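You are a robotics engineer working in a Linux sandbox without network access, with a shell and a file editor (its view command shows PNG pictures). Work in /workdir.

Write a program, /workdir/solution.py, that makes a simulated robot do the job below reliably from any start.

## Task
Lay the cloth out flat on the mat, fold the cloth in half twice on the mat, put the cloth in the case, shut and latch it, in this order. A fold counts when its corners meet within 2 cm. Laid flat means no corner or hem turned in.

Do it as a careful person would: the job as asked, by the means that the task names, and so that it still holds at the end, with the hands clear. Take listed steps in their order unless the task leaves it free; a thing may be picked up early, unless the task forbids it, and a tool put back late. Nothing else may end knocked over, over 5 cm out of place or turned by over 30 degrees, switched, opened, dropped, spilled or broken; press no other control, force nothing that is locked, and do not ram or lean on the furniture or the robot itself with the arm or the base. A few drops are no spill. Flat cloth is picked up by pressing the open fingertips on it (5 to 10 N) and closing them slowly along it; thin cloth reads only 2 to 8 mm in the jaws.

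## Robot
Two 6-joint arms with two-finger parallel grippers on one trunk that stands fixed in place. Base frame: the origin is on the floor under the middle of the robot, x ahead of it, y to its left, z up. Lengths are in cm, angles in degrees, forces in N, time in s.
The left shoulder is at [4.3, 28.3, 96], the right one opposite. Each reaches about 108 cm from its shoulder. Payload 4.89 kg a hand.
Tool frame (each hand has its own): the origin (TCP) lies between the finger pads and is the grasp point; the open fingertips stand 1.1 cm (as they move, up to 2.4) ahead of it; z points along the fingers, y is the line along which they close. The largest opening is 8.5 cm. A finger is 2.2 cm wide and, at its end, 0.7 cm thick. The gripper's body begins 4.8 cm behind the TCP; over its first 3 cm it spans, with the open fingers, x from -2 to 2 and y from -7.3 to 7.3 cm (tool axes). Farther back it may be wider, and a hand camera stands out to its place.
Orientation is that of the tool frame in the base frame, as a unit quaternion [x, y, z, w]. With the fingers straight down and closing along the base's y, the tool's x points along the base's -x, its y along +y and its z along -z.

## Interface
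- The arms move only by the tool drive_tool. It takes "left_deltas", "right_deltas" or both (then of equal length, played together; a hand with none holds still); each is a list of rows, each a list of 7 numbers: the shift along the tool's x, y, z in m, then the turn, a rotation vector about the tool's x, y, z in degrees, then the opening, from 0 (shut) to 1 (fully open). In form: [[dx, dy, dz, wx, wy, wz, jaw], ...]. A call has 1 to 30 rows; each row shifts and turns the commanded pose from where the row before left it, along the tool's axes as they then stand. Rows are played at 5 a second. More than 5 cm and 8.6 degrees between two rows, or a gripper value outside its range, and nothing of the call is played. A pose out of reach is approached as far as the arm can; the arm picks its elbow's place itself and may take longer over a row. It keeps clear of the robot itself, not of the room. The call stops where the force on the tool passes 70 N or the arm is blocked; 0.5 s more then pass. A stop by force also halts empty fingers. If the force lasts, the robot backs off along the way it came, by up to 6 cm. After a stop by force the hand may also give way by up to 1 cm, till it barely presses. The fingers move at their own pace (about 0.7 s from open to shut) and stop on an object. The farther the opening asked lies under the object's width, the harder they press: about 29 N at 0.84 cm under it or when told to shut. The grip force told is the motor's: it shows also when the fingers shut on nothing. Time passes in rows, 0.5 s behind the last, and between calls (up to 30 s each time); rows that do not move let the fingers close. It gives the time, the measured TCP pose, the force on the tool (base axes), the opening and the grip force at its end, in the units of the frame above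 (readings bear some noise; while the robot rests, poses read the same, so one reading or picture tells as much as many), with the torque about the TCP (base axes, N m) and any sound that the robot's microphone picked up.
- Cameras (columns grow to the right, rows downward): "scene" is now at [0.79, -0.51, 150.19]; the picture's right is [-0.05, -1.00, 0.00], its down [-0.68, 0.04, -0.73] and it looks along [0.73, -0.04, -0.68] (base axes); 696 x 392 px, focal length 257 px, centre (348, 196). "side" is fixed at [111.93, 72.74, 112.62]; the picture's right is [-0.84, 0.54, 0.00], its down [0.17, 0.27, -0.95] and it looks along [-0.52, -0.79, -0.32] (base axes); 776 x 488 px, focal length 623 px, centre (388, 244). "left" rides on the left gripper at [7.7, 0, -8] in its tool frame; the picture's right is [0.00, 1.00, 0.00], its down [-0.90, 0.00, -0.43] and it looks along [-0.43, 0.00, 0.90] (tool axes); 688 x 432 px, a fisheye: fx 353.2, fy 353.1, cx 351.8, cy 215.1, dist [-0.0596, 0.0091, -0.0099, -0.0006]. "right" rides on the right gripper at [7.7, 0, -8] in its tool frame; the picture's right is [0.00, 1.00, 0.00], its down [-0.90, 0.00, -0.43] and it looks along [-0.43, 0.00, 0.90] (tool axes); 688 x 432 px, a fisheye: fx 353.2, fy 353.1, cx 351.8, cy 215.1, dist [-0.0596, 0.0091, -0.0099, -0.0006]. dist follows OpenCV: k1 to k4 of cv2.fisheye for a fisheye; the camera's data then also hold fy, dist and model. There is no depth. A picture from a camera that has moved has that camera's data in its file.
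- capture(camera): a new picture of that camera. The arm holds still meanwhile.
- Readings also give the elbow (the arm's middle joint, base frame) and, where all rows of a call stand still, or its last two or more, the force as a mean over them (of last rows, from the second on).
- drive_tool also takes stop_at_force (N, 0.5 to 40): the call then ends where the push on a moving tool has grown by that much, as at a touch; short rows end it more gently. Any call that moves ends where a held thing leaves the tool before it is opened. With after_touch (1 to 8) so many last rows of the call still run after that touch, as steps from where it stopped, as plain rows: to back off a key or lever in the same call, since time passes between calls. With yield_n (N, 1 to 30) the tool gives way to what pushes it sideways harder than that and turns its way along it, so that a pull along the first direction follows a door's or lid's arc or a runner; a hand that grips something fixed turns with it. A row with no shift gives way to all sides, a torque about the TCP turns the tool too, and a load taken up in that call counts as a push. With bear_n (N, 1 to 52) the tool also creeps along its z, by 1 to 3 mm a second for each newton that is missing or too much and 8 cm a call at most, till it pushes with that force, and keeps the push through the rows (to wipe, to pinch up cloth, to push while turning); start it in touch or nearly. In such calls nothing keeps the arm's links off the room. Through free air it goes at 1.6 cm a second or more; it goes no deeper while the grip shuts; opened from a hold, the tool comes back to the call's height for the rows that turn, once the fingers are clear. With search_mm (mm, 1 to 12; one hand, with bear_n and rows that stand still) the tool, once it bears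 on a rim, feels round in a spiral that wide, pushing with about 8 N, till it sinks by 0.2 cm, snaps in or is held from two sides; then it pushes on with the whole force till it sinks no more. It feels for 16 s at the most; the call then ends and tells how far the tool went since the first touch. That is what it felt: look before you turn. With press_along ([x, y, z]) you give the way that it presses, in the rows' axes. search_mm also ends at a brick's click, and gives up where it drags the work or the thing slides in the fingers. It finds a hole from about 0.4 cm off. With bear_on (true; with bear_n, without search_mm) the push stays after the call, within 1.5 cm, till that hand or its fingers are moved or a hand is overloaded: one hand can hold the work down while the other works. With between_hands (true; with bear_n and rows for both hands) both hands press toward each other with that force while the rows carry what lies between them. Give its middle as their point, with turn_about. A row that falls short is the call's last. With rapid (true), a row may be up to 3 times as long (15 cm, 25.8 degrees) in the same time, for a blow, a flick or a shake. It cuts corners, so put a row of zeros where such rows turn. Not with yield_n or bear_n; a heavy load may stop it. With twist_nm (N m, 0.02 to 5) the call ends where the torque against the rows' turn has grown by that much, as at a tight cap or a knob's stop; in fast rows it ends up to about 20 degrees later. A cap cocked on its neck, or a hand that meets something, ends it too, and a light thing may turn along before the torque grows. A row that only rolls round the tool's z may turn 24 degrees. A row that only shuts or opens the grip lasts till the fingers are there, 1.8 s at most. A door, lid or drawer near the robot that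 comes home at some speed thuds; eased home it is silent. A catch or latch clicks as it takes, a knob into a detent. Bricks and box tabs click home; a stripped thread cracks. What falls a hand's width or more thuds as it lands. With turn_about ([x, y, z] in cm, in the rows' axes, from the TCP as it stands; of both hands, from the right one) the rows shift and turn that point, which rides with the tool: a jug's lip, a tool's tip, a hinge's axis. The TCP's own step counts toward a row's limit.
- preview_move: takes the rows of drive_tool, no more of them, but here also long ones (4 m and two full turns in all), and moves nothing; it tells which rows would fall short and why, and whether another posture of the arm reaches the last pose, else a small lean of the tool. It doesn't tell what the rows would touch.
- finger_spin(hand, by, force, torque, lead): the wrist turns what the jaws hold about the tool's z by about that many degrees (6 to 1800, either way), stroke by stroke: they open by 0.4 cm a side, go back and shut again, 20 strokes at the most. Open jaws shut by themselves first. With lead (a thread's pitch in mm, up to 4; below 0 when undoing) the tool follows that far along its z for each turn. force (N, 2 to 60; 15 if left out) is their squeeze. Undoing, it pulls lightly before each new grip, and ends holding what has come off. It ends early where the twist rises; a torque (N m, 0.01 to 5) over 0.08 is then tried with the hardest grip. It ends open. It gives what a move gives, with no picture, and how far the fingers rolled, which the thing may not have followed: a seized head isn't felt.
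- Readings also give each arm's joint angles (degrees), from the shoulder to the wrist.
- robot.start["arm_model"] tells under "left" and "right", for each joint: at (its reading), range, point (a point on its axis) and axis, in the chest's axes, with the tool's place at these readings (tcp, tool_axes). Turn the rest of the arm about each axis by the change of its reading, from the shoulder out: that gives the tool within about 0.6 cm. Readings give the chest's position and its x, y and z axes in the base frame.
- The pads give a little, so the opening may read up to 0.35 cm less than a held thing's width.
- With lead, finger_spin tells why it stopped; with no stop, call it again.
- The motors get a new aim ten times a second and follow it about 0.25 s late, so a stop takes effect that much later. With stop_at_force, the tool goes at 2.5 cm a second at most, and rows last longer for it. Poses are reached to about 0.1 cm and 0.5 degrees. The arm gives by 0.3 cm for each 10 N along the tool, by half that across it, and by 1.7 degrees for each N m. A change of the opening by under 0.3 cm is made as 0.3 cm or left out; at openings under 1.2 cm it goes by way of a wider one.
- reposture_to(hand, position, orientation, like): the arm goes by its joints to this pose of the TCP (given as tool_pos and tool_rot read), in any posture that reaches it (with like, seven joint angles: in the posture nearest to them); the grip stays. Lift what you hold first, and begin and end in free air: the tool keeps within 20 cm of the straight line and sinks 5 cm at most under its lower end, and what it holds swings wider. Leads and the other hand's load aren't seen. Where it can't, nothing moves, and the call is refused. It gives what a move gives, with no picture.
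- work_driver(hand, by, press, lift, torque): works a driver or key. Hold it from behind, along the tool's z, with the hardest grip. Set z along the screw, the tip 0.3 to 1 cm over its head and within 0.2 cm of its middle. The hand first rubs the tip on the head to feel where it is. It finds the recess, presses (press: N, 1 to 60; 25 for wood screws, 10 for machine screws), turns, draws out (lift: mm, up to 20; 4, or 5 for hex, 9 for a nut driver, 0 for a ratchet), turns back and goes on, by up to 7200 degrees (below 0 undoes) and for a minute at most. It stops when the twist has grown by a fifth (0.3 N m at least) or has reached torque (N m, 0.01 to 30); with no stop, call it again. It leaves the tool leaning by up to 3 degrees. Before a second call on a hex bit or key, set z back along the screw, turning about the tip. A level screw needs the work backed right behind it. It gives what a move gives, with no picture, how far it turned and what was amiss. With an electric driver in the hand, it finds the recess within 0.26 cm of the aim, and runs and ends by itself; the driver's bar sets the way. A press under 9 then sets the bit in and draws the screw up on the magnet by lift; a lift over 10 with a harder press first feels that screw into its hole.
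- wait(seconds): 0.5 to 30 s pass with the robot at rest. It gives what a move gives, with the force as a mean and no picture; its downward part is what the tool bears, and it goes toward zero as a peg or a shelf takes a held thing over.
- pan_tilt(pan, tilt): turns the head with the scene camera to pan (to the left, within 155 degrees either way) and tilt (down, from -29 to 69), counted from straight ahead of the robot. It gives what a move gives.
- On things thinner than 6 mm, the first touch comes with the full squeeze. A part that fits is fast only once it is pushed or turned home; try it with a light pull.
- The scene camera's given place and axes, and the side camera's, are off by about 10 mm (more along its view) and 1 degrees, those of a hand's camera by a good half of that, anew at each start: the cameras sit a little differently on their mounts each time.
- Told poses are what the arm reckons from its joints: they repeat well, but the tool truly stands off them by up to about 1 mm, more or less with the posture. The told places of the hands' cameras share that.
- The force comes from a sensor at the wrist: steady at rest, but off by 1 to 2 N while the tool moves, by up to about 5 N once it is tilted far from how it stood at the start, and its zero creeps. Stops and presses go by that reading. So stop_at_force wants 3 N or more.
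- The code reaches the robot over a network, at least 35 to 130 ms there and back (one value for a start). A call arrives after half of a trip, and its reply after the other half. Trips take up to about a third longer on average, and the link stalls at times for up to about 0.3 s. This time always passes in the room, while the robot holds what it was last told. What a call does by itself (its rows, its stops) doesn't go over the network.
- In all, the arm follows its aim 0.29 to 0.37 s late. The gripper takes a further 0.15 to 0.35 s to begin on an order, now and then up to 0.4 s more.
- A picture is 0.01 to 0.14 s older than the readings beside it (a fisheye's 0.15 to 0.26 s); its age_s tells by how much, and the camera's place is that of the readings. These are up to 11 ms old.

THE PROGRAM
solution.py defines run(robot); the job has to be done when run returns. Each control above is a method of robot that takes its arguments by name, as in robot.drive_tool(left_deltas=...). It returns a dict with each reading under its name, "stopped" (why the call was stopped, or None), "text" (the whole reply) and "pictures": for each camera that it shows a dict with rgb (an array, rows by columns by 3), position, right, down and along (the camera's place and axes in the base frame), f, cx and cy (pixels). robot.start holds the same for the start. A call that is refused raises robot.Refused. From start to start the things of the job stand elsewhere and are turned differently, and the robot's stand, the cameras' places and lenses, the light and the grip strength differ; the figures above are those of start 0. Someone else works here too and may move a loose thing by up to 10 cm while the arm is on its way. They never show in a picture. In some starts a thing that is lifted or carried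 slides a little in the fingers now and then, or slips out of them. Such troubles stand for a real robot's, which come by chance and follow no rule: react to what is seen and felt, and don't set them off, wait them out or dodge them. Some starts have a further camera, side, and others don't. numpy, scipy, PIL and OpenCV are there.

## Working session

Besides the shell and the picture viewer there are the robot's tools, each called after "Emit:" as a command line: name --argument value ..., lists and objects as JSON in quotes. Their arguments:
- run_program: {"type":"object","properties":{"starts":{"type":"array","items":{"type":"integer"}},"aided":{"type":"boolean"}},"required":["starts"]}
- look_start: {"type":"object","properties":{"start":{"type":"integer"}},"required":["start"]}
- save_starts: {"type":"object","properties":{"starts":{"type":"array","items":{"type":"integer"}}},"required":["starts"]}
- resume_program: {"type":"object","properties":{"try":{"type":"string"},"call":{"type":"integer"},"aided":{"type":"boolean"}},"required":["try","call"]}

Start 0 reads:
time_s: 0.0
left_tool_pos: [55.9, 22.48, 109.06]
left_tool_rot: [0.0, 1.0, 0.0, 0.0]
left_ft_force: [0.0, 0.0, 0.0]
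left_ft_torque: [0.0, 0.0, 0.0]
left_width: 8.51
left_grip_force: 0.0
left_joint angles: [6.9, 4.1, 0.0, 93.5, 97.6, 90.0, 6.9]
left_elbow: [8.91, 40.91, 138.4]
right_tool_pos: [50.73, -23.92, 103.79]
right_tool_rot: [0.001, 1.0, 0.0, 0.0]
right_ft_force: [0.0, 0.0, 0.0]
right_ft_torque: [0.0, 0.0, 0.0]
right_width: 8.51
right_grip_force: 0.1
right_joint angles: [5.9, -1.9, 0.0, 107.5, 105.6, 90.0, 6.0]
right_elbow: [4.49, -41.49, 138.49]
chest position: [0.0, -0.0, 96.01]
chest axes: [[1.0, 0.0, 0.0], [0.0, 1.0, 0.0], [0.0, 0.0, 1.0]]
head pan, tilt: [-3.1, 42.9]
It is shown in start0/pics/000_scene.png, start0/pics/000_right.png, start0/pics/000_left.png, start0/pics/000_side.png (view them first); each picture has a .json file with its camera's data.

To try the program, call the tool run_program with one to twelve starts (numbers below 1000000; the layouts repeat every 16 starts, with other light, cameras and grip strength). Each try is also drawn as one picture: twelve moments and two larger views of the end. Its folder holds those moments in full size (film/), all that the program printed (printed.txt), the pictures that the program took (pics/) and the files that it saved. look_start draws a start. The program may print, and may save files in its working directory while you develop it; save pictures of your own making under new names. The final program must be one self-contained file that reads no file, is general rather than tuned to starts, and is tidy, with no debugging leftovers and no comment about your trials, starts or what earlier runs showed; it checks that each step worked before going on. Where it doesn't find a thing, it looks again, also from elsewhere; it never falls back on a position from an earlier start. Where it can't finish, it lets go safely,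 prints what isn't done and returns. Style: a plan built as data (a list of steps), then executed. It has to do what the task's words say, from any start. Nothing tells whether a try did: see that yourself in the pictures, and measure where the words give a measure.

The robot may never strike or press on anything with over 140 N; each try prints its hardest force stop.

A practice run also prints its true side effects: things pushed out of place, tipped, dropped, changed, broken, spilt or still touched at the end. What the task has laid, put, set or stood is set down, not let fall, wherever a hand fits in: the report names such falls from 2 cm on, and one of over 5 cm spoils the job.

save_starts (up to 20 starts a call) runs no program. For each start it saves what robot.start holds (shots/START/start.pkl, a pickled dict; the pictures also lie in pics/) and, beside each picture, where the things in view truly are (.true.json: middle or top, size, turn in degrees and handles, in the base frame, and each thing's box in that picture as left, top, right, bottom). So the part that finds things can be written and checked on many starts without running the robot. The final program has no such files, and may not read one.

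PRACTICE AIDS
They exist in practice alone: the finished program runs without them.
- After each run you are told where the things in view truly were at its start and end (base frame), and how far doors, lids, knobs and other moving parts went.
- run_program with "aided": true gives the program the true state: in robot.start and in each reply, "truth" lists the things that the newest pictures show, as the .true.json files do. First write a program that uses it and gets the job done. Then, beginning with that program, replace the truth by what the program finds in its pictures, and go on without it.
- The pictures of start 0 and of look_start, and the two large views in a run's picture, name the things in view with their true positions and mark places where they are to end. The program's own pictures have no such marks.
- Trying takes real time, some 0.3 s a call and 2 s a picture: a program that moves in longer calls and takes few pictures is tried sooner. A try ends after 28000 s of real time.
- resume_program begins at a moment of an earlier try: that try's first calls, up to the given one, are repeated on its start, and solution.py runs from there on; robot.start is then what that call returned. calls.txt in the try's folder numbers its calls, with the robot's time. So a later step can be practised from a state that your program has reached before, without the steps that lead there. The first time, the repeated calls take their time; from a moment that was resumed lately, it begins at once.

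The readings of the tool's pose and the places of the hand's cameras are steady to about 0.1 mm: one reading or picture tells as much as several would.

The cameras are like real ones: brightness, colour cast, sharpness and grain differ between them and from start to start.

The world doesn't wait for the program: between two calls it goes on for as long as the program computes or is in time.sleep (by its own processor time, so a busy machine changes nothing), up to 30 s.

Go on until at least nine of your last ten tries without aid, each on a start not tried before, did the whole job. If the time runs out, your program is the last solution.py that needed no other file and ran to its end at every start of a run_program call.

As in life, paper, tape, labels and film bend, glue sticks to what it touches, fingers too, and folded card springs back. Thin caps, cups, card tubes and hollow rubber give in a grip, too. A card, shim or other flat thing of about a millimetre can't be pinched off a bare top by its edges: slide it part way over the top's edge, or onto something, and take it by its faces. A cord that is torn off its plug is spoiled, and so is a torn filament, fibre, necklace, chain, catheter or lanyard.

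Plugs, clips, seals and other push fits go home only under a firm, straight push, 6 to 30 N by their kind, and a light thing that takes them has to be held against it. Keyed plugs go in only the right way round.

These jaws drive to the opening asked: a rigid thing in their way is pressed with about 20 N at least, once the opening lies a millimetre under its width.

```bash
cd /workdir; ls -laR . | head -50; nproc; free -g; python3 -c "import numpy, scipy, cv2, PIL; print(numpy.__version__, scipy.__version__, cv2.__version__, PIL.__version__)"; python3 --version
```

```text
.:
total 16
drwxr-xr-x  4 agent agent 4096 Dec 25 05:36 .
drwxr-xr-x 22 root  root  4096 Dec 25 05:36 ..
drwxr-xr-x  2 agent agent 4096 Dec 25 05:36 pics
drwxr-xr-x  3 agent agent 4096 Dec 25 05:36 start0

./pics:
total 8
drwxr-xr-x 2 agent agent 4096 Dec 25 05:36 .
drwxr-xr-x 4 agent agent 4096 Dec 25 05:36 ..

./start0:
total 12
drwxr-xr-x 3 agent agent 4096 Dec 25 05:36 .
drwxr-xr-x 4 agent agent 4096 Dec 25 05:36 ..
drwxr-xr-x 2 agent agent 4096 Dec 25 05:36 pics

./start0/pics:
total 1568
drwxr-xr-x 2 agent agent   4096 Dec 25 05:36 .
drwxr-xr-x 3 agent agent   4096 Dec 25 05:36 ..
-rw-r--r-- 1 agent agent    269 Jan  1  1970 000_left.json
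-rw-r--r-- 1 agent agent 343245 Jan  1  1970 000_left.png
-rw-r--r-- 1 agent agent    274 Jan  1  1970 000_right.json
-rw-r--r-- 1 agent agent 319181 Jan  1  1970 000_right.png
-rw-r--r-- 1 agent agent    194 Jan  1  1970 000_scene.json
-rw-r--r-- 1 agent agent 379178 Jan  1  1970 000_scene.png
-rw-r--r-- 1 agent agent    197 Jan  1  1970 000_side.json
-rw-r--r-- 1 agent agent 536304 Jan  1  1970 000_side.png
2
               total        used        free      shared  buff/cache   available
Mem:               3           0           3           0           0           3
Swap:              0           0           0
2.3.5 1.16.1 4.12.0 12.3.0
Python 3.13.15
```

View /workdir/start0/pics/000_scene.png

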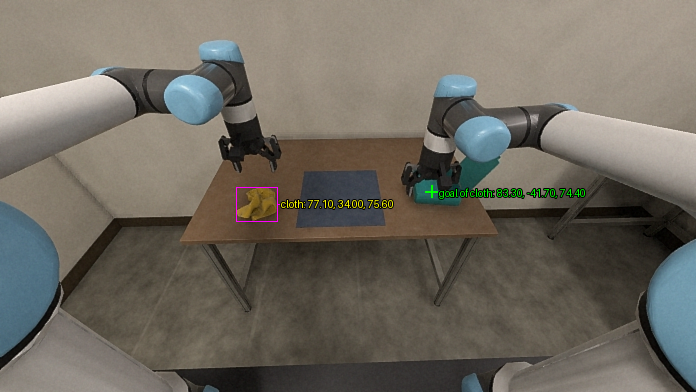

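View /workdir/start0/pics/000_side.png

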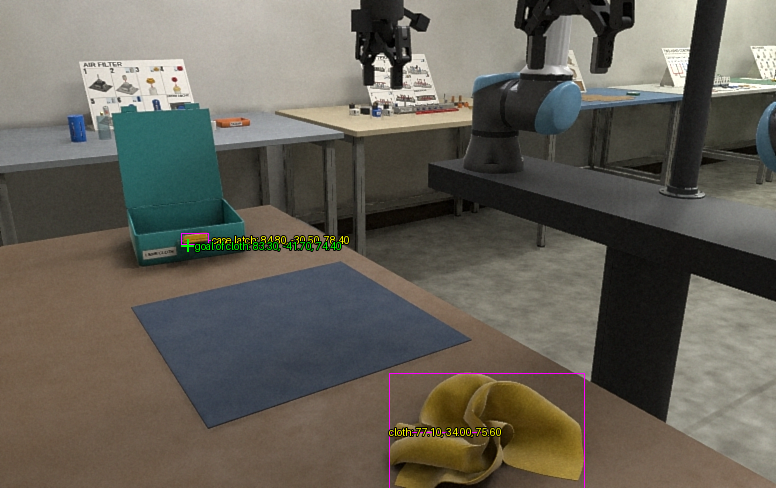

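View /workdir/start0/pics/000_left.png

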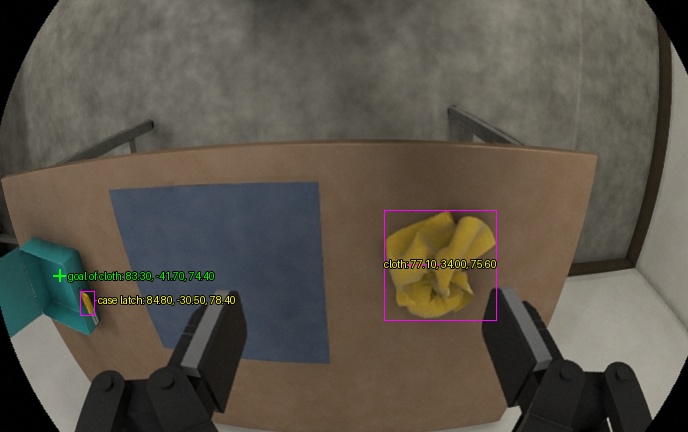

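View /workdir/start0/pics/000_right.png

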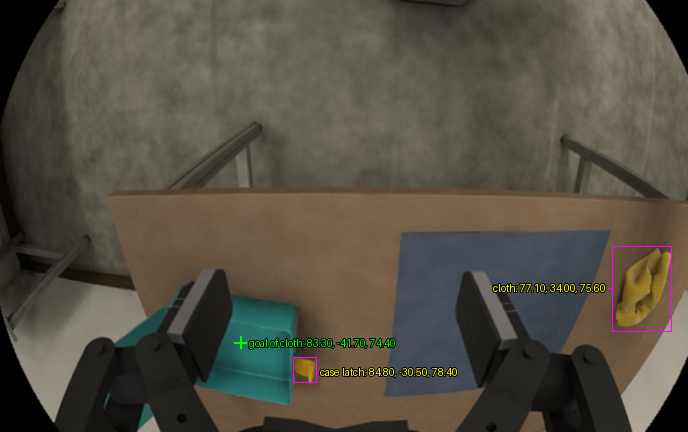

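Emit:
save_starts --starts '[0,1,2,3,4,5,6,7,8,9,10,11,12,13,14,15]'

```text
shots/0: start.pkl, pics/000_scene.true.json, pics/000_right.true.json, pics/000_left.true.json, pics/000_side.true.json
shots/1: start.pkl, pics/000_scene.true.json, pics/000_right.true.json, pics/000_left.true.json, pics/000_side.true.json
shots/2: start.pkl, pics/000_scene.true.json, pics/000_right.true.json, pics/000_left.true.json, pics/000_side.true.json
shots/3: start.pkl, pics/000_scene.true.json, pics/000_right.true.json, pics/000_left.true.json, pics/000_side.true.json
shots/4: start.pkl, pics/000_scene.true.json, pics/000_right.true.json, pics/000_left.true.json, pics/000_side.true.json
shots/5: start.pkl, pics/000_scene.true.json, pics/000_right.true.json, pics/000_left.true.json, pics/000_side.true.json
shots/6: start.pkl, pics/000_scene.true.json, pics/000_right.true.json, pics/000_left.true.json, pics/000_side.true.json
shots/7: start.pkl, pics/000_scene.true.json, pics/000_right.true.json, pics/000_left.true.json, pics/000_side.true.json
shots/8: start.pkl, pics/000_scene.true.json, pics/000_right.true.json, pics/000_left.true.json, pics/000_side.true.json
shots/9: start.pkl, pics/000_scene.true.json, pics/000_right.true.json, pics/000_left.true.json, pics/000_side.true.json
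shots/10: start.pkl, pics/000_scene.true.json, pics/000_right.true.json, pics/000_left.true.json, pics/000_side.true.json
shots/11: start.pkl, pics/000_scene.true.json, pics/000_right.true.json, pics/000_left.true.json, pics/000_side.true.json
shots/12: start.pkl, pics/000_scene.true.json, pics/000_right.true.json, pics/000_left.true.json, pics/000_side.true.json
shots/13: start.pkl, pics/000_scene.true.json, pics/000_right.true.json, pics/000_left.true.json, pics/000_side.true.json
shots/14: start.pkl, pics/000_scene.true.json, pics/000_right.true.json, pics/000_left.true.json, pics/000_side.true.json
shots/15: start.pkl, pics/000_scene.true.json, pics/000_right.true.json, pics/000_left.true.json, pics/000_side.true.json
```

```bash
cd /workdir; cat start0/pics/*.json; echo; ls -R shots | head -40; cat shots/0/pics/*.true.json
```

```text
{"position": [48.26, 22.46, 117.0], "right": [-0.0007, 1.0, 0.0007], "down": [0.9025, 0.0003, 0.4308], "along": [0.4308, 0.001, -0.9025], "f": 353.2, "cx": 351.8, "cy": 215.1, "fy": 353.1, "dist": [-0.0596, 0.0091, -0.0099, -0.0006], "model": "fisheye", "age_s": 0.156}{"position": [42.96, -23.91, 111.87], "right": [0.0022, 1.0, -0.0002], "down": [0.9025, -0.0019, 0.4308], "along": [0.4308, -0.0012, -0.9025], "f": 353.2, "cx": 351.8, "cy": 215.1, "fy": 353.1, "dist": [-0.0596, 0.0091, -0.0099, -0.0006], "model": "fisheye", "age_s": 0.184}{"position": [0.79, -0.51, 150.19], "right": [-0.054, -0.9985, 0.0], "down": [-0.6792, 0.0367, -0.733], "along": [0.7319, -0.0396, -0.6802], "f": 257.2, "cx": 348.0, "cy": 196.0, "age_s": 0.051}{"position": [111.93, 72.74, 112.62], "right": [-0.8385, 0.5448, 0.0], "down": [0.1742, 0.2681, -0.9475], "along": [-0.5162, -0.7945, -0.3197], "f": 622.9, "cx": 388.0, "cy": 244.0, "age_s": 0.046}
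shots:
0
1
10
11
12
13
14
15
2
3
4
5
6
7
8
9

shots/0:
pics
start.pkl

shots/0/pics:
000_left.json
000_left.png
000_left.true.json
000_right.json
000_right.png
000_right.true.json
000_scene.json
000_scene.png
000_scene.true.json
000_side.json
000_side.png
000_side.true.json

shots/1:
pics
start.pkl

{"time_s": 0.0, "things": [{"name": "cloth", "centre": [77.1, 34.0, 75.6], "corners": [[73.2, 43.3, 74.1], [67.6, 35.0, 74.1], [72.6, 26.4, 74.1], [87.3, 34.7, 74.1]], "top_z": 80.4, "own_corners": [[87.3, 34.7, 74.1], [80.0, 28.3, 74.1], [67.6, 35.0, 74.1], [73.2, 43.3, 74.1]], "lies_open": 0.3, "box": [384, 210, 496, 320]}, {"name": "mat", "top": [81.0, 0.0, 74.2], "size": [35.0, 35.0], "yaw": -90.0}, {"name": "case", "top": [83.3, -41.7, 74.4], "size": [18.0, 18.0], "yaw": 172.0}, {"name": "case latch", "centre": [84.8, -30.5, 78.4], "handles": [[84.9, -29.6, 78.7]], "moves": "turns", "axis": [-0.99, 0.13, 0.0], "pivot": [84.6, -31.9, 77.8], "now": 75.0, "shut_open": [0.0, 75.0], "box": [80, 291, 94, 315]}]}{"time_s": 0.0, "things": [{"name": "cloth", "centre": [77.1, 34.0, 75.6], "corners": [[73.2, 43.3, 74.1], [67.6, 35.0, 74.1], [72.6, 26.4, 74.1], [87.3, 34.7, 74.1]], "top_z": 80.4, "own_corners": [[87.3, 34.7, 74.1], [80.0, 28.3, 74.1], [67.6, 35.0, 74.1], [73.2, 43.3, 74.1]], "lies_open": 0.3, "box": [612, 246, 671, 331]}, {"name": "mat", "top": [81.0, 0.0, 74.2], "size": [35.0, 35.0], "yaw": -90.0}, {"name": "case", "top": [83.3, -41.7, 74.4], "size": [18.0, 18.0], "yaw": 172.0}, {"name": "case latch", "centre": [84.8, -30.5, 78.4], "handles": [[84.9, -29.6, 78.7]], "moves": "turns", "axis": [-0.99, 0.13, 0.0], "pivot": [84.6, -31.9, 77.8], "now": 75.0, "shut_open": [0.0, 75.0], "box": [293, 357, 316, 382]}]}{"time_s": 0.0, "things": [{"name": "cloth", "centre": [77.1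, 34.0, 75.6], "corners": [[73.2, 43.3, 74.1], [67.6, 35.0, 74.1], [72.6, 26.4, 74.1], [87.3, 34.7, 74.1]], "top_z": 80.4, "own_corners": [[87.3, 34.7, 74.1], [80.0, 28.3, 74.1], [67.6, 35.0, 74.1], [73.2, 43.3, 74.1]], "lies_open": 0.3, "box": [236, 187, 277, 221]}, {"name": "mat", "top": [81.0, 0.0, 74.2], "size": [35.0, 35.0], "yaw": -90.0}, {"name": "case", "top": [83.3, -41.7, 74.4], "size": [18.0, 18.0], "yaw": 172.0}, {"name": "case latch", "centre": [84.8, -30.5, 78.4], "handles": [[84.9, -29.6, 78.7]], "moves": "turns", "axis": [-0.99, 0.13, 0.0], "pivot": [84.6, -31.9, 77.8], "now": 75.0, "shut_open": [0.0, 75.0]}]}{"time_s": 0.0, "things": [{"name": "cloth", "centre": [77.1, 34.0, 75.6], "corners": [[73.2, 43.3, 74.1], [67.6, 35.0, 74.1], [72.6, 26.4, 74.1], [87.3, 34.7, 74.1]], "top_z": 80.4, "own_corners": [[87.3, 34.7, 74.1], [80.0, 28.3, 74.1], [67.6, 35.0, 74.1], [73.2, 43.3, 74.1]], "lies_open": 0.3, "box": [389, 373, 584, 488]}, {"name": "mat", "top": [81.0, 0.0, 74.2], "size": [35.0, 35.0], "yaw": -90.0}, {"name": "case", "top": [83.3, -41.7, 74.4], "size": [18.0, 18.0], "yaw": 172.0}, {"name": "case latch", "centre": [84.8, -30.5, 78.4], "handles": [[84.9, -29.6, 78.7]], "moves": "turns", "axis": [-0.99, 0.13, 0.0], "pivot": [84.6, -31.9, 77.8], "now": 75.0, "shut_open": [0.0, 75.0], "box": [181, 233, 208, 244]}]}
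```

```bash
cd /workdir; cat > /tmp/a.py <<'E'
import json,pickle,glob,numpy as np,cv2
ims=[];sd=[]
for s in range(16):
    st=pickle.load(open(f'shots/{s}/start.pkl','rb'))
    T={}
    for f in glob.glob(f'shots/{s}/pics/*.true.json'):
        for t in json.load(open(f))['things']: T[t['name']]=t
    print(s,st['left_tool_pos'],st['right_tool_pos'],st['chest position'] if 'chest position' in st else '',st.get('head pan, tilt'))
    for t in T.values():
        t.pop('box',None);t.pop('corners',None); print('   ',json.dumps(t))
    ims.append(st['pictures']['scene']['rgb'][60:300,120:580,::-1]); sd.append(cv2.resize(st['pictures']['side']['rgb'][:,:,::-1],(485,305)))
print(st.keys()); print(st['arm_model']); print(st['text'])
cv2.imwrite('/tmp/m.png',np.vstack([np.hstack(ims[i*4:i*4+4]) for i in range(4)]))
cv2.imwrite('/tmp/m2.png',np.vstack([np.hstack(sd[i*4:i*4+4]) for i in range(4)]))
E
python3 /tmp/a.py
```

```text
0 [55.9, 22.48, 109.06] [50.73, -23.92, 103.79] [0.0, -0.0, 96.01] [-3.1, 42.9]
    {"name": "cloth", "centre": [77.1, 34.0, 75.6], "top_z": 80.4, "own_corners": [[87.3, 34.7, 74.1], [80.0, 28.3, 74.1], [67.6, 35.0, 74.1], [73.2, 43.3, 74.1]], "lies_open": 0.3}
    {"name": "mat", "top": [81.0, 0.0, 74.2], "size": [35.0, 35.0], "yaw": -90.0}
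    {"name": "case", "top": [83.3, -41.7, 74.4], "size": [18.0, 18.0], "yaw": 172.0}
    {"name": "case latch", "centre": [84.8, -30.5, 78.4], "handles": [[84.9, -29.6, 78.7]], "moves": "turns", "axis": [-0.99, 0.13, 0.0], "pivot": [84.6, -31.9, 77.8], "now": 75.0, "shut_open": [0.0, 75.0]}
1 [56.25, 27.79, 98.71] [52.86, -18.56, 103.43] [-0.0, 0.0, 95.99] [-3.9, 44.5]
    {"name": "cloth", "centre": [73.9, 31.2, 75.7], "top_z": 81.6, "own_corners": [[82.5, 33.7, 74.1], [77.1, 25.7, 74.1], [64.4, 30.8, 74.1], [77.0, 33.0, 77.4]], "lies_open": 0.25}
    {"name": "mat", "top": [81.0, 0.0, 74.2], "size": [35.0, 35.0], "yaw": -90.0}
    {"name": "case", "centre": [75.9, -33.4, 76.9], "size": [18.6, 19.5, 5.8], "yaw": 7.0, "tilt": 0, "foot_top_z": [74.0, 79.8]}
    {"name": "case lid", "centre": [74.2, -19.9, 88.7], "handles": [[79.7, -15.5, 97.8]], "moves": "turns", "axis": [-0.99, -0.12, 0.0], "pivot": [74.7, -23.6, 79.8], "now": 112.0, "shut_open": [0.0, 112.0]}
    {"name": "case latch", "centre": [77.2, -44.2, 78.4], "handles": [[77.3, -45.1, 78.7]], "moves": "turns", "axis": [0.99, 0.12, 0.0], "pivot": [77.0, -42.8, 77.8], "now": 75.0, "shut_open": [0.0, 75.0]}
2 [71.13, 28.06, 100.93] [56.25, -30.29, 101.31] [-0.01, 0.01, 96.01] [-6.4, 44.4]
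    {"name": "cloth", "centre": [73.5, 21.9, 75.6], "top_z": 78.9, "own_corners": [[80.3, 26.1, 74.1], [75.7, 18.3, 74.1], [64.1, 17.6, 74.1], [77.9, 20.1, 75.5]], "lies_open": 0.25}
    {"name": "mat", "top": [81.0, -10.0, 74.2], "size": [35.0, 35.0], "yaw": -90.0}
    {"name": "case", "centre": [85.2, -30.9, 77.1], "size": [18.6, 19.5, 5.8], "yaw": 68.0, "tilt": 1, "foot_top_z": [74.0, 80.1]}
    {"name": "case lid", "centre": [72.5, -26.1, 88.9], "handles": [[71.3, -19.2, 98.1]], "moves": "turns", "axis": [-0.37, -0.93, -0.01], "pivot": [76.0, -27.3, 80.1], "now": 112.0, "shut_open": [0.0, 112.0]}
3 [68.96, 42.2, 103.67] [63.2, -17.26, 101.83] [-0.0, 0.01, 96.0] [1.1, 42.4]
    {"name": "cloth", "centre": [74.4, 31.6, 76.1], "top_z": 81.0, "own_corners": [[80.6, 36.8, 74.7], [79.5, 27.3, 74.1], [65.2, 19.8, 74.1], [75.7, 40.2, 74.1]], "lies_open": 0.32}
    {"name": "mat", "top": [81.0, 0.0, 74.2], "size": [35.0, 35.0], "yaw": -90.0}
    {"name": "case", "centre": [85.9, -28.9, 77.0], "size": [18.6, 19.5, 5.8], "yaw": 127.0, "tilt": 1, "foot_top_z": [74.0, 80.0]}
    {"name": "case lid", "centre": [74.8, -37.1, 88.6], "handles": [[68.2, -34.5, 97.7]], "moves": "turns", "axis": [0.59, -0.8, 0.0], "pivot": [77.9, -34.8, 79.8], "now": 112.0, "shut_open": [0.0, 112.0]}
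    {"name": "case latch", "centre": [94.6, -22.4, 78.6], "handles": [[95.4, -21.9, 78.9]], "moves": "turns", "axis": [-0.59, 0.8, 0.0], "pivot": [93.5, -23.2, 78.1], "now": 75.0, "shut_open": [0.0, 75.0]}
4 [69.0, 35.54, 99.45] [51.85, -21.3, 109.38] [-0.0, -0.0, 96.01] [13.7, 35.0]
    {"name": "cloth", "centre": [83.0, 31.4, 76.2], "top_z": 81.2, "own_corners": [[91.4, 34.3, 74.1], [85.6, 25.7, 74.1], [73.8, 33.6, 74.1], [87.7, 32.7, 74.2]], "lies_open": 0.25}
    {"name": "mat", "top": [81.0, 0.0, 74.2], "size": [35.0, 35.0], "yaw": -90.0}
    {"name": "case", "top": [87.0, -20.8, 74.6], "size": [18.0, 18.0], "yaw": 162.0}
    {"name": "case lid", "centre": [82.9, -33.5, 88.6], "handles": [[76.0, -35.3, 97.7]], "moves": "turns", "axis": [0.95, -0.31, 0.0], "pivot": [84.0, -29.9, 79.9], "now": 112.0, "shut_open": [0.0, 112.0]}
5 [54.78, 30.17, 99.27] [54.02, -14.99, 109.43] [0.01, -0.01, 95.99] [2.2, 40.4]
    {"name": "cloth", "centre": [83.2, 34.0, 75.6], "top_z": 80.2, "own_corners": [[90.8, 39.0, 74.1], [88.7, 31.2, 74.1], [74.1, 25.0, 74.1], [86.0, 38.8, 79.0]], "lies_open": 0.3}
    {"name": "mat", "top": [86.0, 0.0, 74.2], "size": [35.0, 35.0], "yaw": -90.0}
    {"name": "case", "centre": [77.0, -27.8, 77.0], "size": [18.6, 19.5, 5.8], "yaw": 7.0, "tilt": 1, "foot_top_z": [74.0, 80.0]}
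    {"name": "case lid", "centre": [75.2, -14.4, 88.9], "handles": [[80.6, -10.0, 98.1]], "moves": "turns", "axis": [-0.99, -0.13, 0.0], "pivot": [75.7, -17.9, 80.0], "now": 112.0, "shut_open": [0.0, 112.0]}
6 [52.89, 18.57, 101.95] [57.27, -18.29, 106.8] [0.02, 0.01, 96.01] [-2.5, 43.1]
    {"name": "cloth", "centre": [70.9, 32.8, 75.3], "top_z": 78.4, "own_corners": [[79.5, 38.9, 74.1], [77.7, 30.1, 74.1], [61.1, 26.6, 74.1], [67.7, 40.5, 74.1]], "lies_open": 0.36}
    {"name": "mat", "top": [81.0, 0.0, 74.2], "size": [35.0, 35.0], "yaw": -90.0}
    {"name": "case", "centre": [70.9, -46.0, 76.9], "size": [18.6, 19.5, 5.8], "yaw": -7.0, "tilt": 0, "foot_top_z": [74.0, 79.8]}
    {"name": "case lid", "centre": [72.7, -32.5, 88.7], "handles": [[79.1, -29.6, 97.8]], "moves": "turns", "axis": [-0.99, 0.13, 0.0], "pivot": [72.2, -36.2, 79.8], "now": 112.0, "shut_open": [0.0, 112.0]}
7 [65.1, 14.58, 100.72] [51.79, -34.76, 109.23] [0.0, 0.01, 96.0] [-11.8, 41.8]
    {"name": "cloth", "centre": [82.1, 11.6, 75.6], "top_z": 79.4, "own_corners": [[91.9, 13.5, 74.1], [85.8, 6.4, 74.1], [71.3, 10.8, 74.1], [83.2, 19.0, 76.7]], "lies_open": 0.27}
    {"name": "mat", "top": [81.0, -20.0, 74.2], "size": [35.0, 35.0], "yaw": -90.0}
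    {"name": "case", "centre": [74.4, -43.2, 77.0], "size": [18.6, 19.5, 5.8], "yaw": -4.0, "tilt": 1, "foot_top_z": [74.0, 80.1]}
    {"name": "case lid", "centre": [75.3, -29.7, 89.0], "handles": [[81.5, -26.5, 98.1]], "moves": "turns", "axis": [-1.0, 0.06, 0.0], "pivot": [75.0, -33.3, 80.1], "now": 112.0, "shut_open": [0.0, 112.0]}
    {"name": "case latch", "centre": [73.7, -54.0, 78.4], "handles": [[73.6, -54.9, 78.6]], "moves": "turns", "axis": [1.0, -0.06, 0.0], "pivot": [73.8, -52.6, 77.8], "now": 75.0, "shut_open": [0.0, 75.0]}
8 [68.52, 35.02, 107.47] [59.31, -24.99, 100.66] [-0.01, -0.0, 95.99] [-0.2, 42.3]
    {"name": "cloth", "centre": [77.4, 27.5, 76.2], "top_z": 81.8, "own_corners": [[83.9, 32.8, 74.1], [81.8, 24.0, 74.1], [68.4, 17.9, 75.0], [79.1, 25.1, 77.7]], "lies_open": 0.27}
    {"name": "mat", "top": [81.0, -5.0, 74.2], "size": [35.0, 35.0], "yaw": -90.0}
    {"name": "case lid", "centre": [67.7, -36.2, 88.7], "handles": [[64.6, -29.8, 97.8]], "moves": "turns", "axis": [-0.1, -0.99, 0.0], "pivot": [71.3, -36.5, 79.8], "now": 112.0, "shut_open": [0.0, 112.0]}
    {"name": "case", "centre": [81.2, -37.5, 76.9], "size": [18.6, 19.5, 5.8], "yaw": 84.0, "tilt": 0, "foot_top_z": [74.0, 79.8]}
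    {"name": "case latch", "centre": [92.1, -38.6, 78.4], "handles": [[93.0, -38.7, 78.7]], "moves": "turns", "axis": [0.1, 0.99, 0.0], "pivot": [90.6, -38.5, 77.8], "now": 75.0, "shut_open": [0.0, 75.0]}
9 [54.13, 29.78, 103.42] [66.52, -28.46, 100.56] [0.01, -0.0, 96.0] [0.7, 42.5]
    {"name": "cloth", "centre": [74.1, 30.3, 75.8], "top_z": 79.2, "own_corners": [[79.9, 36.4, 74.1], [78.1, 28.0, 74.1], [64.4, 23.9, 74.1], [77.8, 30.4, 77.0]], "lies_open": 0.24}
    {"name": "mat", "top": [81.0, 0.0, 74.2], "size": [35.0, 35.0], "yaw": -90.0}
    {"name": "case", "centre": [87.3, -31.6, 76.9], "size": [18.6, 19.5, 5.8], "yaw": 165.0, "tilt": 0, "foot_top_z": [74.0, 79.8]}
    {"name": "case lid", "centre": [83.7, -44.7, 88.7], "handles": [[77.0, -46.7, 97.8]], "moves": "turns", "axis": [0.97, -0.26, 0.0], "pivot": [84.7, -41.2, 79.8], "now": 112.0, "shut_open": [0.0, 112.0]}
    {"name": "case latch", "centre": [90.2, -21.1, 78.4], "handles": [[90.4, -20.2, 78.7]], "moves": "turns", "axis": [-0.97, 0.26, 0.0], "pivot": [89.8, -22.4, 77.8], "now": 75.0, "shut_open": [0.0, 75.0]}
10 [64.88, 28.85, 105.49] [52.42, -19.87, 100.85] [0.01, 0.0, 96.01] [-3.3, 41.3]
    {"name": "cloth", "centre": [83.7, 31.1, 75.6], "top_z": 79.0, "own_corners": [[92.5, 33.9, 74.1], [86.7, 26.6, 74.1], [75.5, 31.5, 74.1], [88.8, 34.6, 78.2]], "lies_open": 0.25}
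    {"name": "mat", "top": [86.0, -5.0, 74.2], "size": [35.0, 35.0], "yaw": -90.0}
    {"name": "case", "centre": [84.5, -29.5, 77.0], "size": [18.6, 19.5, 5.8], "yaw": -41.0, "tilt": 1, "foot_top_z": [74.0, 80.1]}
    {"name": "case latch", "centre": [77.4, -37.7, 78.4], "handles": [[76.8, -38.4, 78.7]], "moves": "turns", "axis": [0.76, -0.65, -0.01], "pivot": [78.3, -36.6, 77.9], "now": 75.0, "shut_open": [0.0, 75.0]}
    {"name": "case lid", "centre": [93.4, -19.3, 88.9], "handles": [[100.4, -20.5, 98.0]], "moves": "turns", "axis": [-0.76, 0.65, 0.01], "pivot": [91.0, -22.0, 80.1], "now": 112.0, "shut_open": [0.0, 112.0]}
11 [51.83, 21.33, 104.72] [57.41, -23.61, 109.35] [0.02, 0.01, 95.99] [1.1, 43.8]
    {"name": "cloth", "centre": [75.0, 27.9, 76.1], "top_z": 82.8, "own_corners": [[82.7, 29.2, 74.1], [76.8, 21.7, 74.1], [63.8, 25.1, 74.1], [79.9, 31.3, 76.6]], "lies_open": 0.25}
    {"name": "mat", "top": [81.0, -10.0, 74.2], "size": [35.0, 35.0], "yaw": -90.0}
    {"name": "case", "centre": [81.4, -31.8, 77.0], "size": [18.6, 19.5, 5.8], "yaw": -122.0, "tilt": 1, "foot_top_z": [74.0, 80.1]}
    {"name": "case latch", "centre": [72.2, -26.1, 78.6], "handles": [[71.4, -25.7, 78.9]], "moves": "turns", "axis": [-0.52, -0.85, -0.01], "pivot": [73.4, -26.9, 78.1], "now": 75.0, "shut_open": [0.0, 75.0]}
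    {"name": "case lid", "centre": [93.0, -39.1, 88.7], "handles": [[93.1, -46.2, 97.8]], "moves": "turns", "axis": [0.52, 0.85, 0.01], "pivot": [89.9, -37.0, 79.9], "now": 112.0, "shut_open": [0.0, 112.0]}
12 [49.06, 27.12, 109.03] [54.02, -14.94, 106.25] [-0.01, -0.0, 96.01] [3.3, 42.0]
    {"name": "cloth", "centre": [78.6, 44.6, 75.5], "top_z": 78.9, "own_corners": [[86.8, 51.6, 74.1], [85.9, 42.9, 74.1], [70.4, 36.5, 74.1], [73.7, 42.1, 76.8]], "lies_open": 0.34}
    {"name": "mat", "top": [81.0, 10.0, 74.2], "size": [35.0, 35.0], "yaw": -90.0}
    {"name": "case", "centre": [74.2, -32.7, 76.9], "size": [18.6, 19.5, 5.8], "yaw": 1.0, "tilt": 0, "foot_top_z": [74.0, 79.8]}
    {"name": "case lid", "centre": [74.1, -19.1, 88.7], "handles": [[80.1, -15.3, 97.8]], "moves": "turns", "axis": [-1.0, -0.01, 0.0], "pivot": [74.1, -22.8, 79.8], "now": 112.0, "shut_open": [0.0, 112.0]}
    {"name": "case latch", "centre": [74.3, -43.6, 78.4], "handles": [[74.3, -44.5, 78.7]], "moves": "turns", "axis": [1.0, 0.01, 0.0], "pivot": [74.3, -42.2, 77.8], "now": 75.0, "shut_open": [0.0, 75.0]}
13 [60.72, 27.01, 102.88] [51.37, -22.47, 100.7] [0.01, 0.02, 96.0] [-1.4, 42.3]
    {"name": "cloth", "centre": [74.0, 31.8, 75.4], "top_z": 79.2, "own_corners": [[84.4, 34.7, 74.1], [79.0, 27.6, 74.1], [64.0, 29.5, 74.1], [64.3, 37.8, 74.1]], "lies_open": 0.32}
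    {"name": "mat", "top": [81.0, 0.0, 74.2], "size": [35.0, 35.0], "yaw": -90.0}
    {"name": "case lid", "centre": [72.2, -22.3, 88.8], "handles": [[71.8, -15.3, 98.0]], "moves": "turns", "axis": [-0.48, -0.88, -0.01], "pivot": [75.5, -24.0, 80.0], "now": 112.0, "shut_open": [0.0, 112.0]}
    {"name": "case", "centre": [84.3, -28.7, 77.0], "size": [18.6, 19.5, 5.8], "yaw": 61.0, "tilt": 1, "foot_top_z": [74.0, 80.0]}
14 [69.37, 32.52, 104.1] [60.56, -18.21, 103.12] [0.01, -0.01, 96.0] [-0.2, 42.3]
    {"name": "cloth", "centre": [72.5, 32.8, 75.9], "top_z": 79.9, "own_corners": [[80.3, 36.0, 74.1], [75.8, 27.7, 74.1], [62.0, 31.1, 74.1], [76.9, 37.2, 74.2]], "lies_open": 0.25}
    {"name": "mat", "top": [81.0, 0.0, 74.2], "size": [35.0, 35.0], "yaw": -90.0}
    {"name": "case", "centre": [82.3, -41.9, 76.9], "size": [18.6, 19.5, 5.8], "yaw": -64.0, "tilt": 0, "foot_top_z": [74.0, 79.8]}
    {"name": "case latch", "centre": [72.5, -46.6, 78.4], "handles": [[71.7, -47.0, 78.7]], "moves": "turns", "axis": [0.43, -0.9, 0.0], "pivot": [73.8, -46.0, 77.8], "now": 75.0, "shut_open": [0.0, 75.0]}
    {"name": "case lid", "centre": [94.6, -36.0, 88.7], "handles": [[100.5, -39.8, 97.8]], "moves": "turns", "axis": [-0.43, 0.9, 0.0], "pivot": [91.3, -37.6, 79.8], "now": 112.0, "shut_open": [0.0, 112.0]}
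15 [60.68, 22.74, 102.13] [62.09, -34.69, 101.92] [-0.01, 0.01, 96.0] [-5.1, 42.1]
    {"name": "cloth", "centre": [77.6, 24.7, 75.8], "top_z": 79.8, "own_corners": [[86.8, 28.7, 75.1], [82.0, 20.3, 74.1], [68.1, 23.5, 74.1], [77.4, 31.8, 77.8]], "lies_open": 0.26}
    {"name": "mat", "top": [81.0, -10.0, 74.2], "size": [35.0, 35.0], "yaw": -90.0}
    {"name": "case", "centre": [81.0, -29.9, 77.1], "size": [18.6, 19.5, 5.8], "yaw": 136.0, "tilt": 1, "foot_top_z": [74.0, 80.1]}
    {"name": "case lid", "centre": [71.5, -39.8, 88.7], "handles": [[64.6, -38.4, 97.8]], "moves": "turns", "axis": [0.72, -0.7, -0.01], "pivot": [74.1, -37.1, 79.9], "now": 112.0, "shut_open": [0.0, 112.0]}
    {"name": "case latch", "centre": [88.6, -22.2, 78.6], "handles": [[89.2, -21.5, 79.0]], "moves": "turns", "axis": [-0.72, 0.7, 0.01], "pivot": [87.6, -23.2, 78.1], "now": 75.0, "shut_open": [0.0, 75.0]}
dict_keys(['stopped', 'text', 'time_s', 'left_tool_pos', 'left_tool_rot', 'left_ft_force', 'left_ft_torque', 'left_width', 'left_grip_force', 'left_joint angles', 'left_elbow', 'right_tool_pos', 'right_tool_rot', 'right_ft_force', 'right_ft_torque', 'right_width', 'right_grip_force', 'right_joint angles', 'right_elbow', 'chest position', 'chest axes', 'head pan, tilt', 'pictures', 'arm_model'])
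{'left': {'at': [6.03, 12.01, 0.0, 94.68, 106.68, 89.97, 6.02], 'range': [[-170.0, 170.0], [-95.0, 112.0], [0.0, 0.0], [2.0, 164.0], [-66.0, 273.0], [-170.0, 170.0], [-175.0, 175.0]], 'point': [[6.0, 42.0, 0.0], [4.55, 28.28, 0.0], [4.55, 28.28, 0.0], [14.72, 40.37, 41.57], [52.06, 36.43, 30.31], [50.73, 23.8, 30.31], [60.67, 22.75, 20.31]], 'axis': [[0.0, 0.0, -1.0], [0.105, 0.9945, 0.0], [0.0, 0.0, 0.0], [0.105, 0.9945, 0.0], [-0.105, -0.9945, 0.0], [0.9945, -0.105, -0.0001], [0.0002, 0.0005, 1.0]], 'slides': [False, False, False, False, False, False, False], 'tcp': [60.67, 22.74, 6.11], 'tool_axes': [[-1.0, 0.0001, 0.0002], [0.0001, 1.0, -0.0005], [-0.0002, -0.0005, -1.0]]}, 'right': {'at': [-6.28, 10.2, 0.0, 97.17, 107.36, 90.05, -6.33], 'range': [[-170.0, 170.0], [-95.0, 112.0], [0.0, 0.0], [2.0, 164.0], [-66.0, 273.0], [-170.0, 170.0], [-175.0, 175.0]], 'point': [[6.0, -42.0, 0.0], [7.51, -28.28, 0.0], [7.51, -28.28, 0.0], [13.56, -42.13, 41.83], [50.75, -46.22, 30.12], [52.14, -33.59, 30.12], [62.07, -34.69, 20.12]], 'axis': [[0.0, 0.0, 1.0], [0.1093, 0.994, 0.0], [0.0, 0.0, 0.0], [0.1093, 0.994, 0.0], [-0.1093, -0.994, 0.0], [-0.994, 0.1093, 0.0003], [-0.0004, -0.0008, -1.0]], 'slides': [False, False, False, False, False, False, False], 'tcp': [62.07, -34.71, 5.91], 'tool_axes': [[-1.0, -0.0009, 0.0004], [-0.0009, 1.0, -0.0008], [-0.0004, -0.0008, -1.0]]}}
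time_s: 0.0
left_tool_pos: [60.68, 22.74, 102.13]
left_tool_rot: [0.0, 1.0, 0.0, 0.0]
left_ft_force: [0.0, 0.0, 0.0]
left_ft_torque: [0.0, 0.0, 0.0]
left_width: 8.53
left_grip_force: 0.0
left_joint angles: [6.0, 12.0, 0.0, 94.7, 106.7, 90.0, 6.0]
left_elbow: [14.71, 40.42, 137.59]
right_tool_pos: [62.09, -34.69, 101.92]
right_tool_rot: [-0.001, 1.0, 0.0, 0.0]
right_ft_force: [0.0, 0.0, 0.0]
right_ft_torque: [0.0, 0.0, 0.0]
right_width: 8.53
right_grip_force: 0.2
right_joint angles: [-6.3, 10.2, 0.0, 97.2, 107.4, 90.0, -6.3]
right_elbow: [13.59, -42.11, 137.8]
chest position: [-0.01, 0.01, 96.0]
chest axes: [[1.0, 0.0, 0.0], [0.0, 1.0, 0.0], [0.0, 0.0, 1.0]]
head pan, tilt: [-5.1, 42.1]
```

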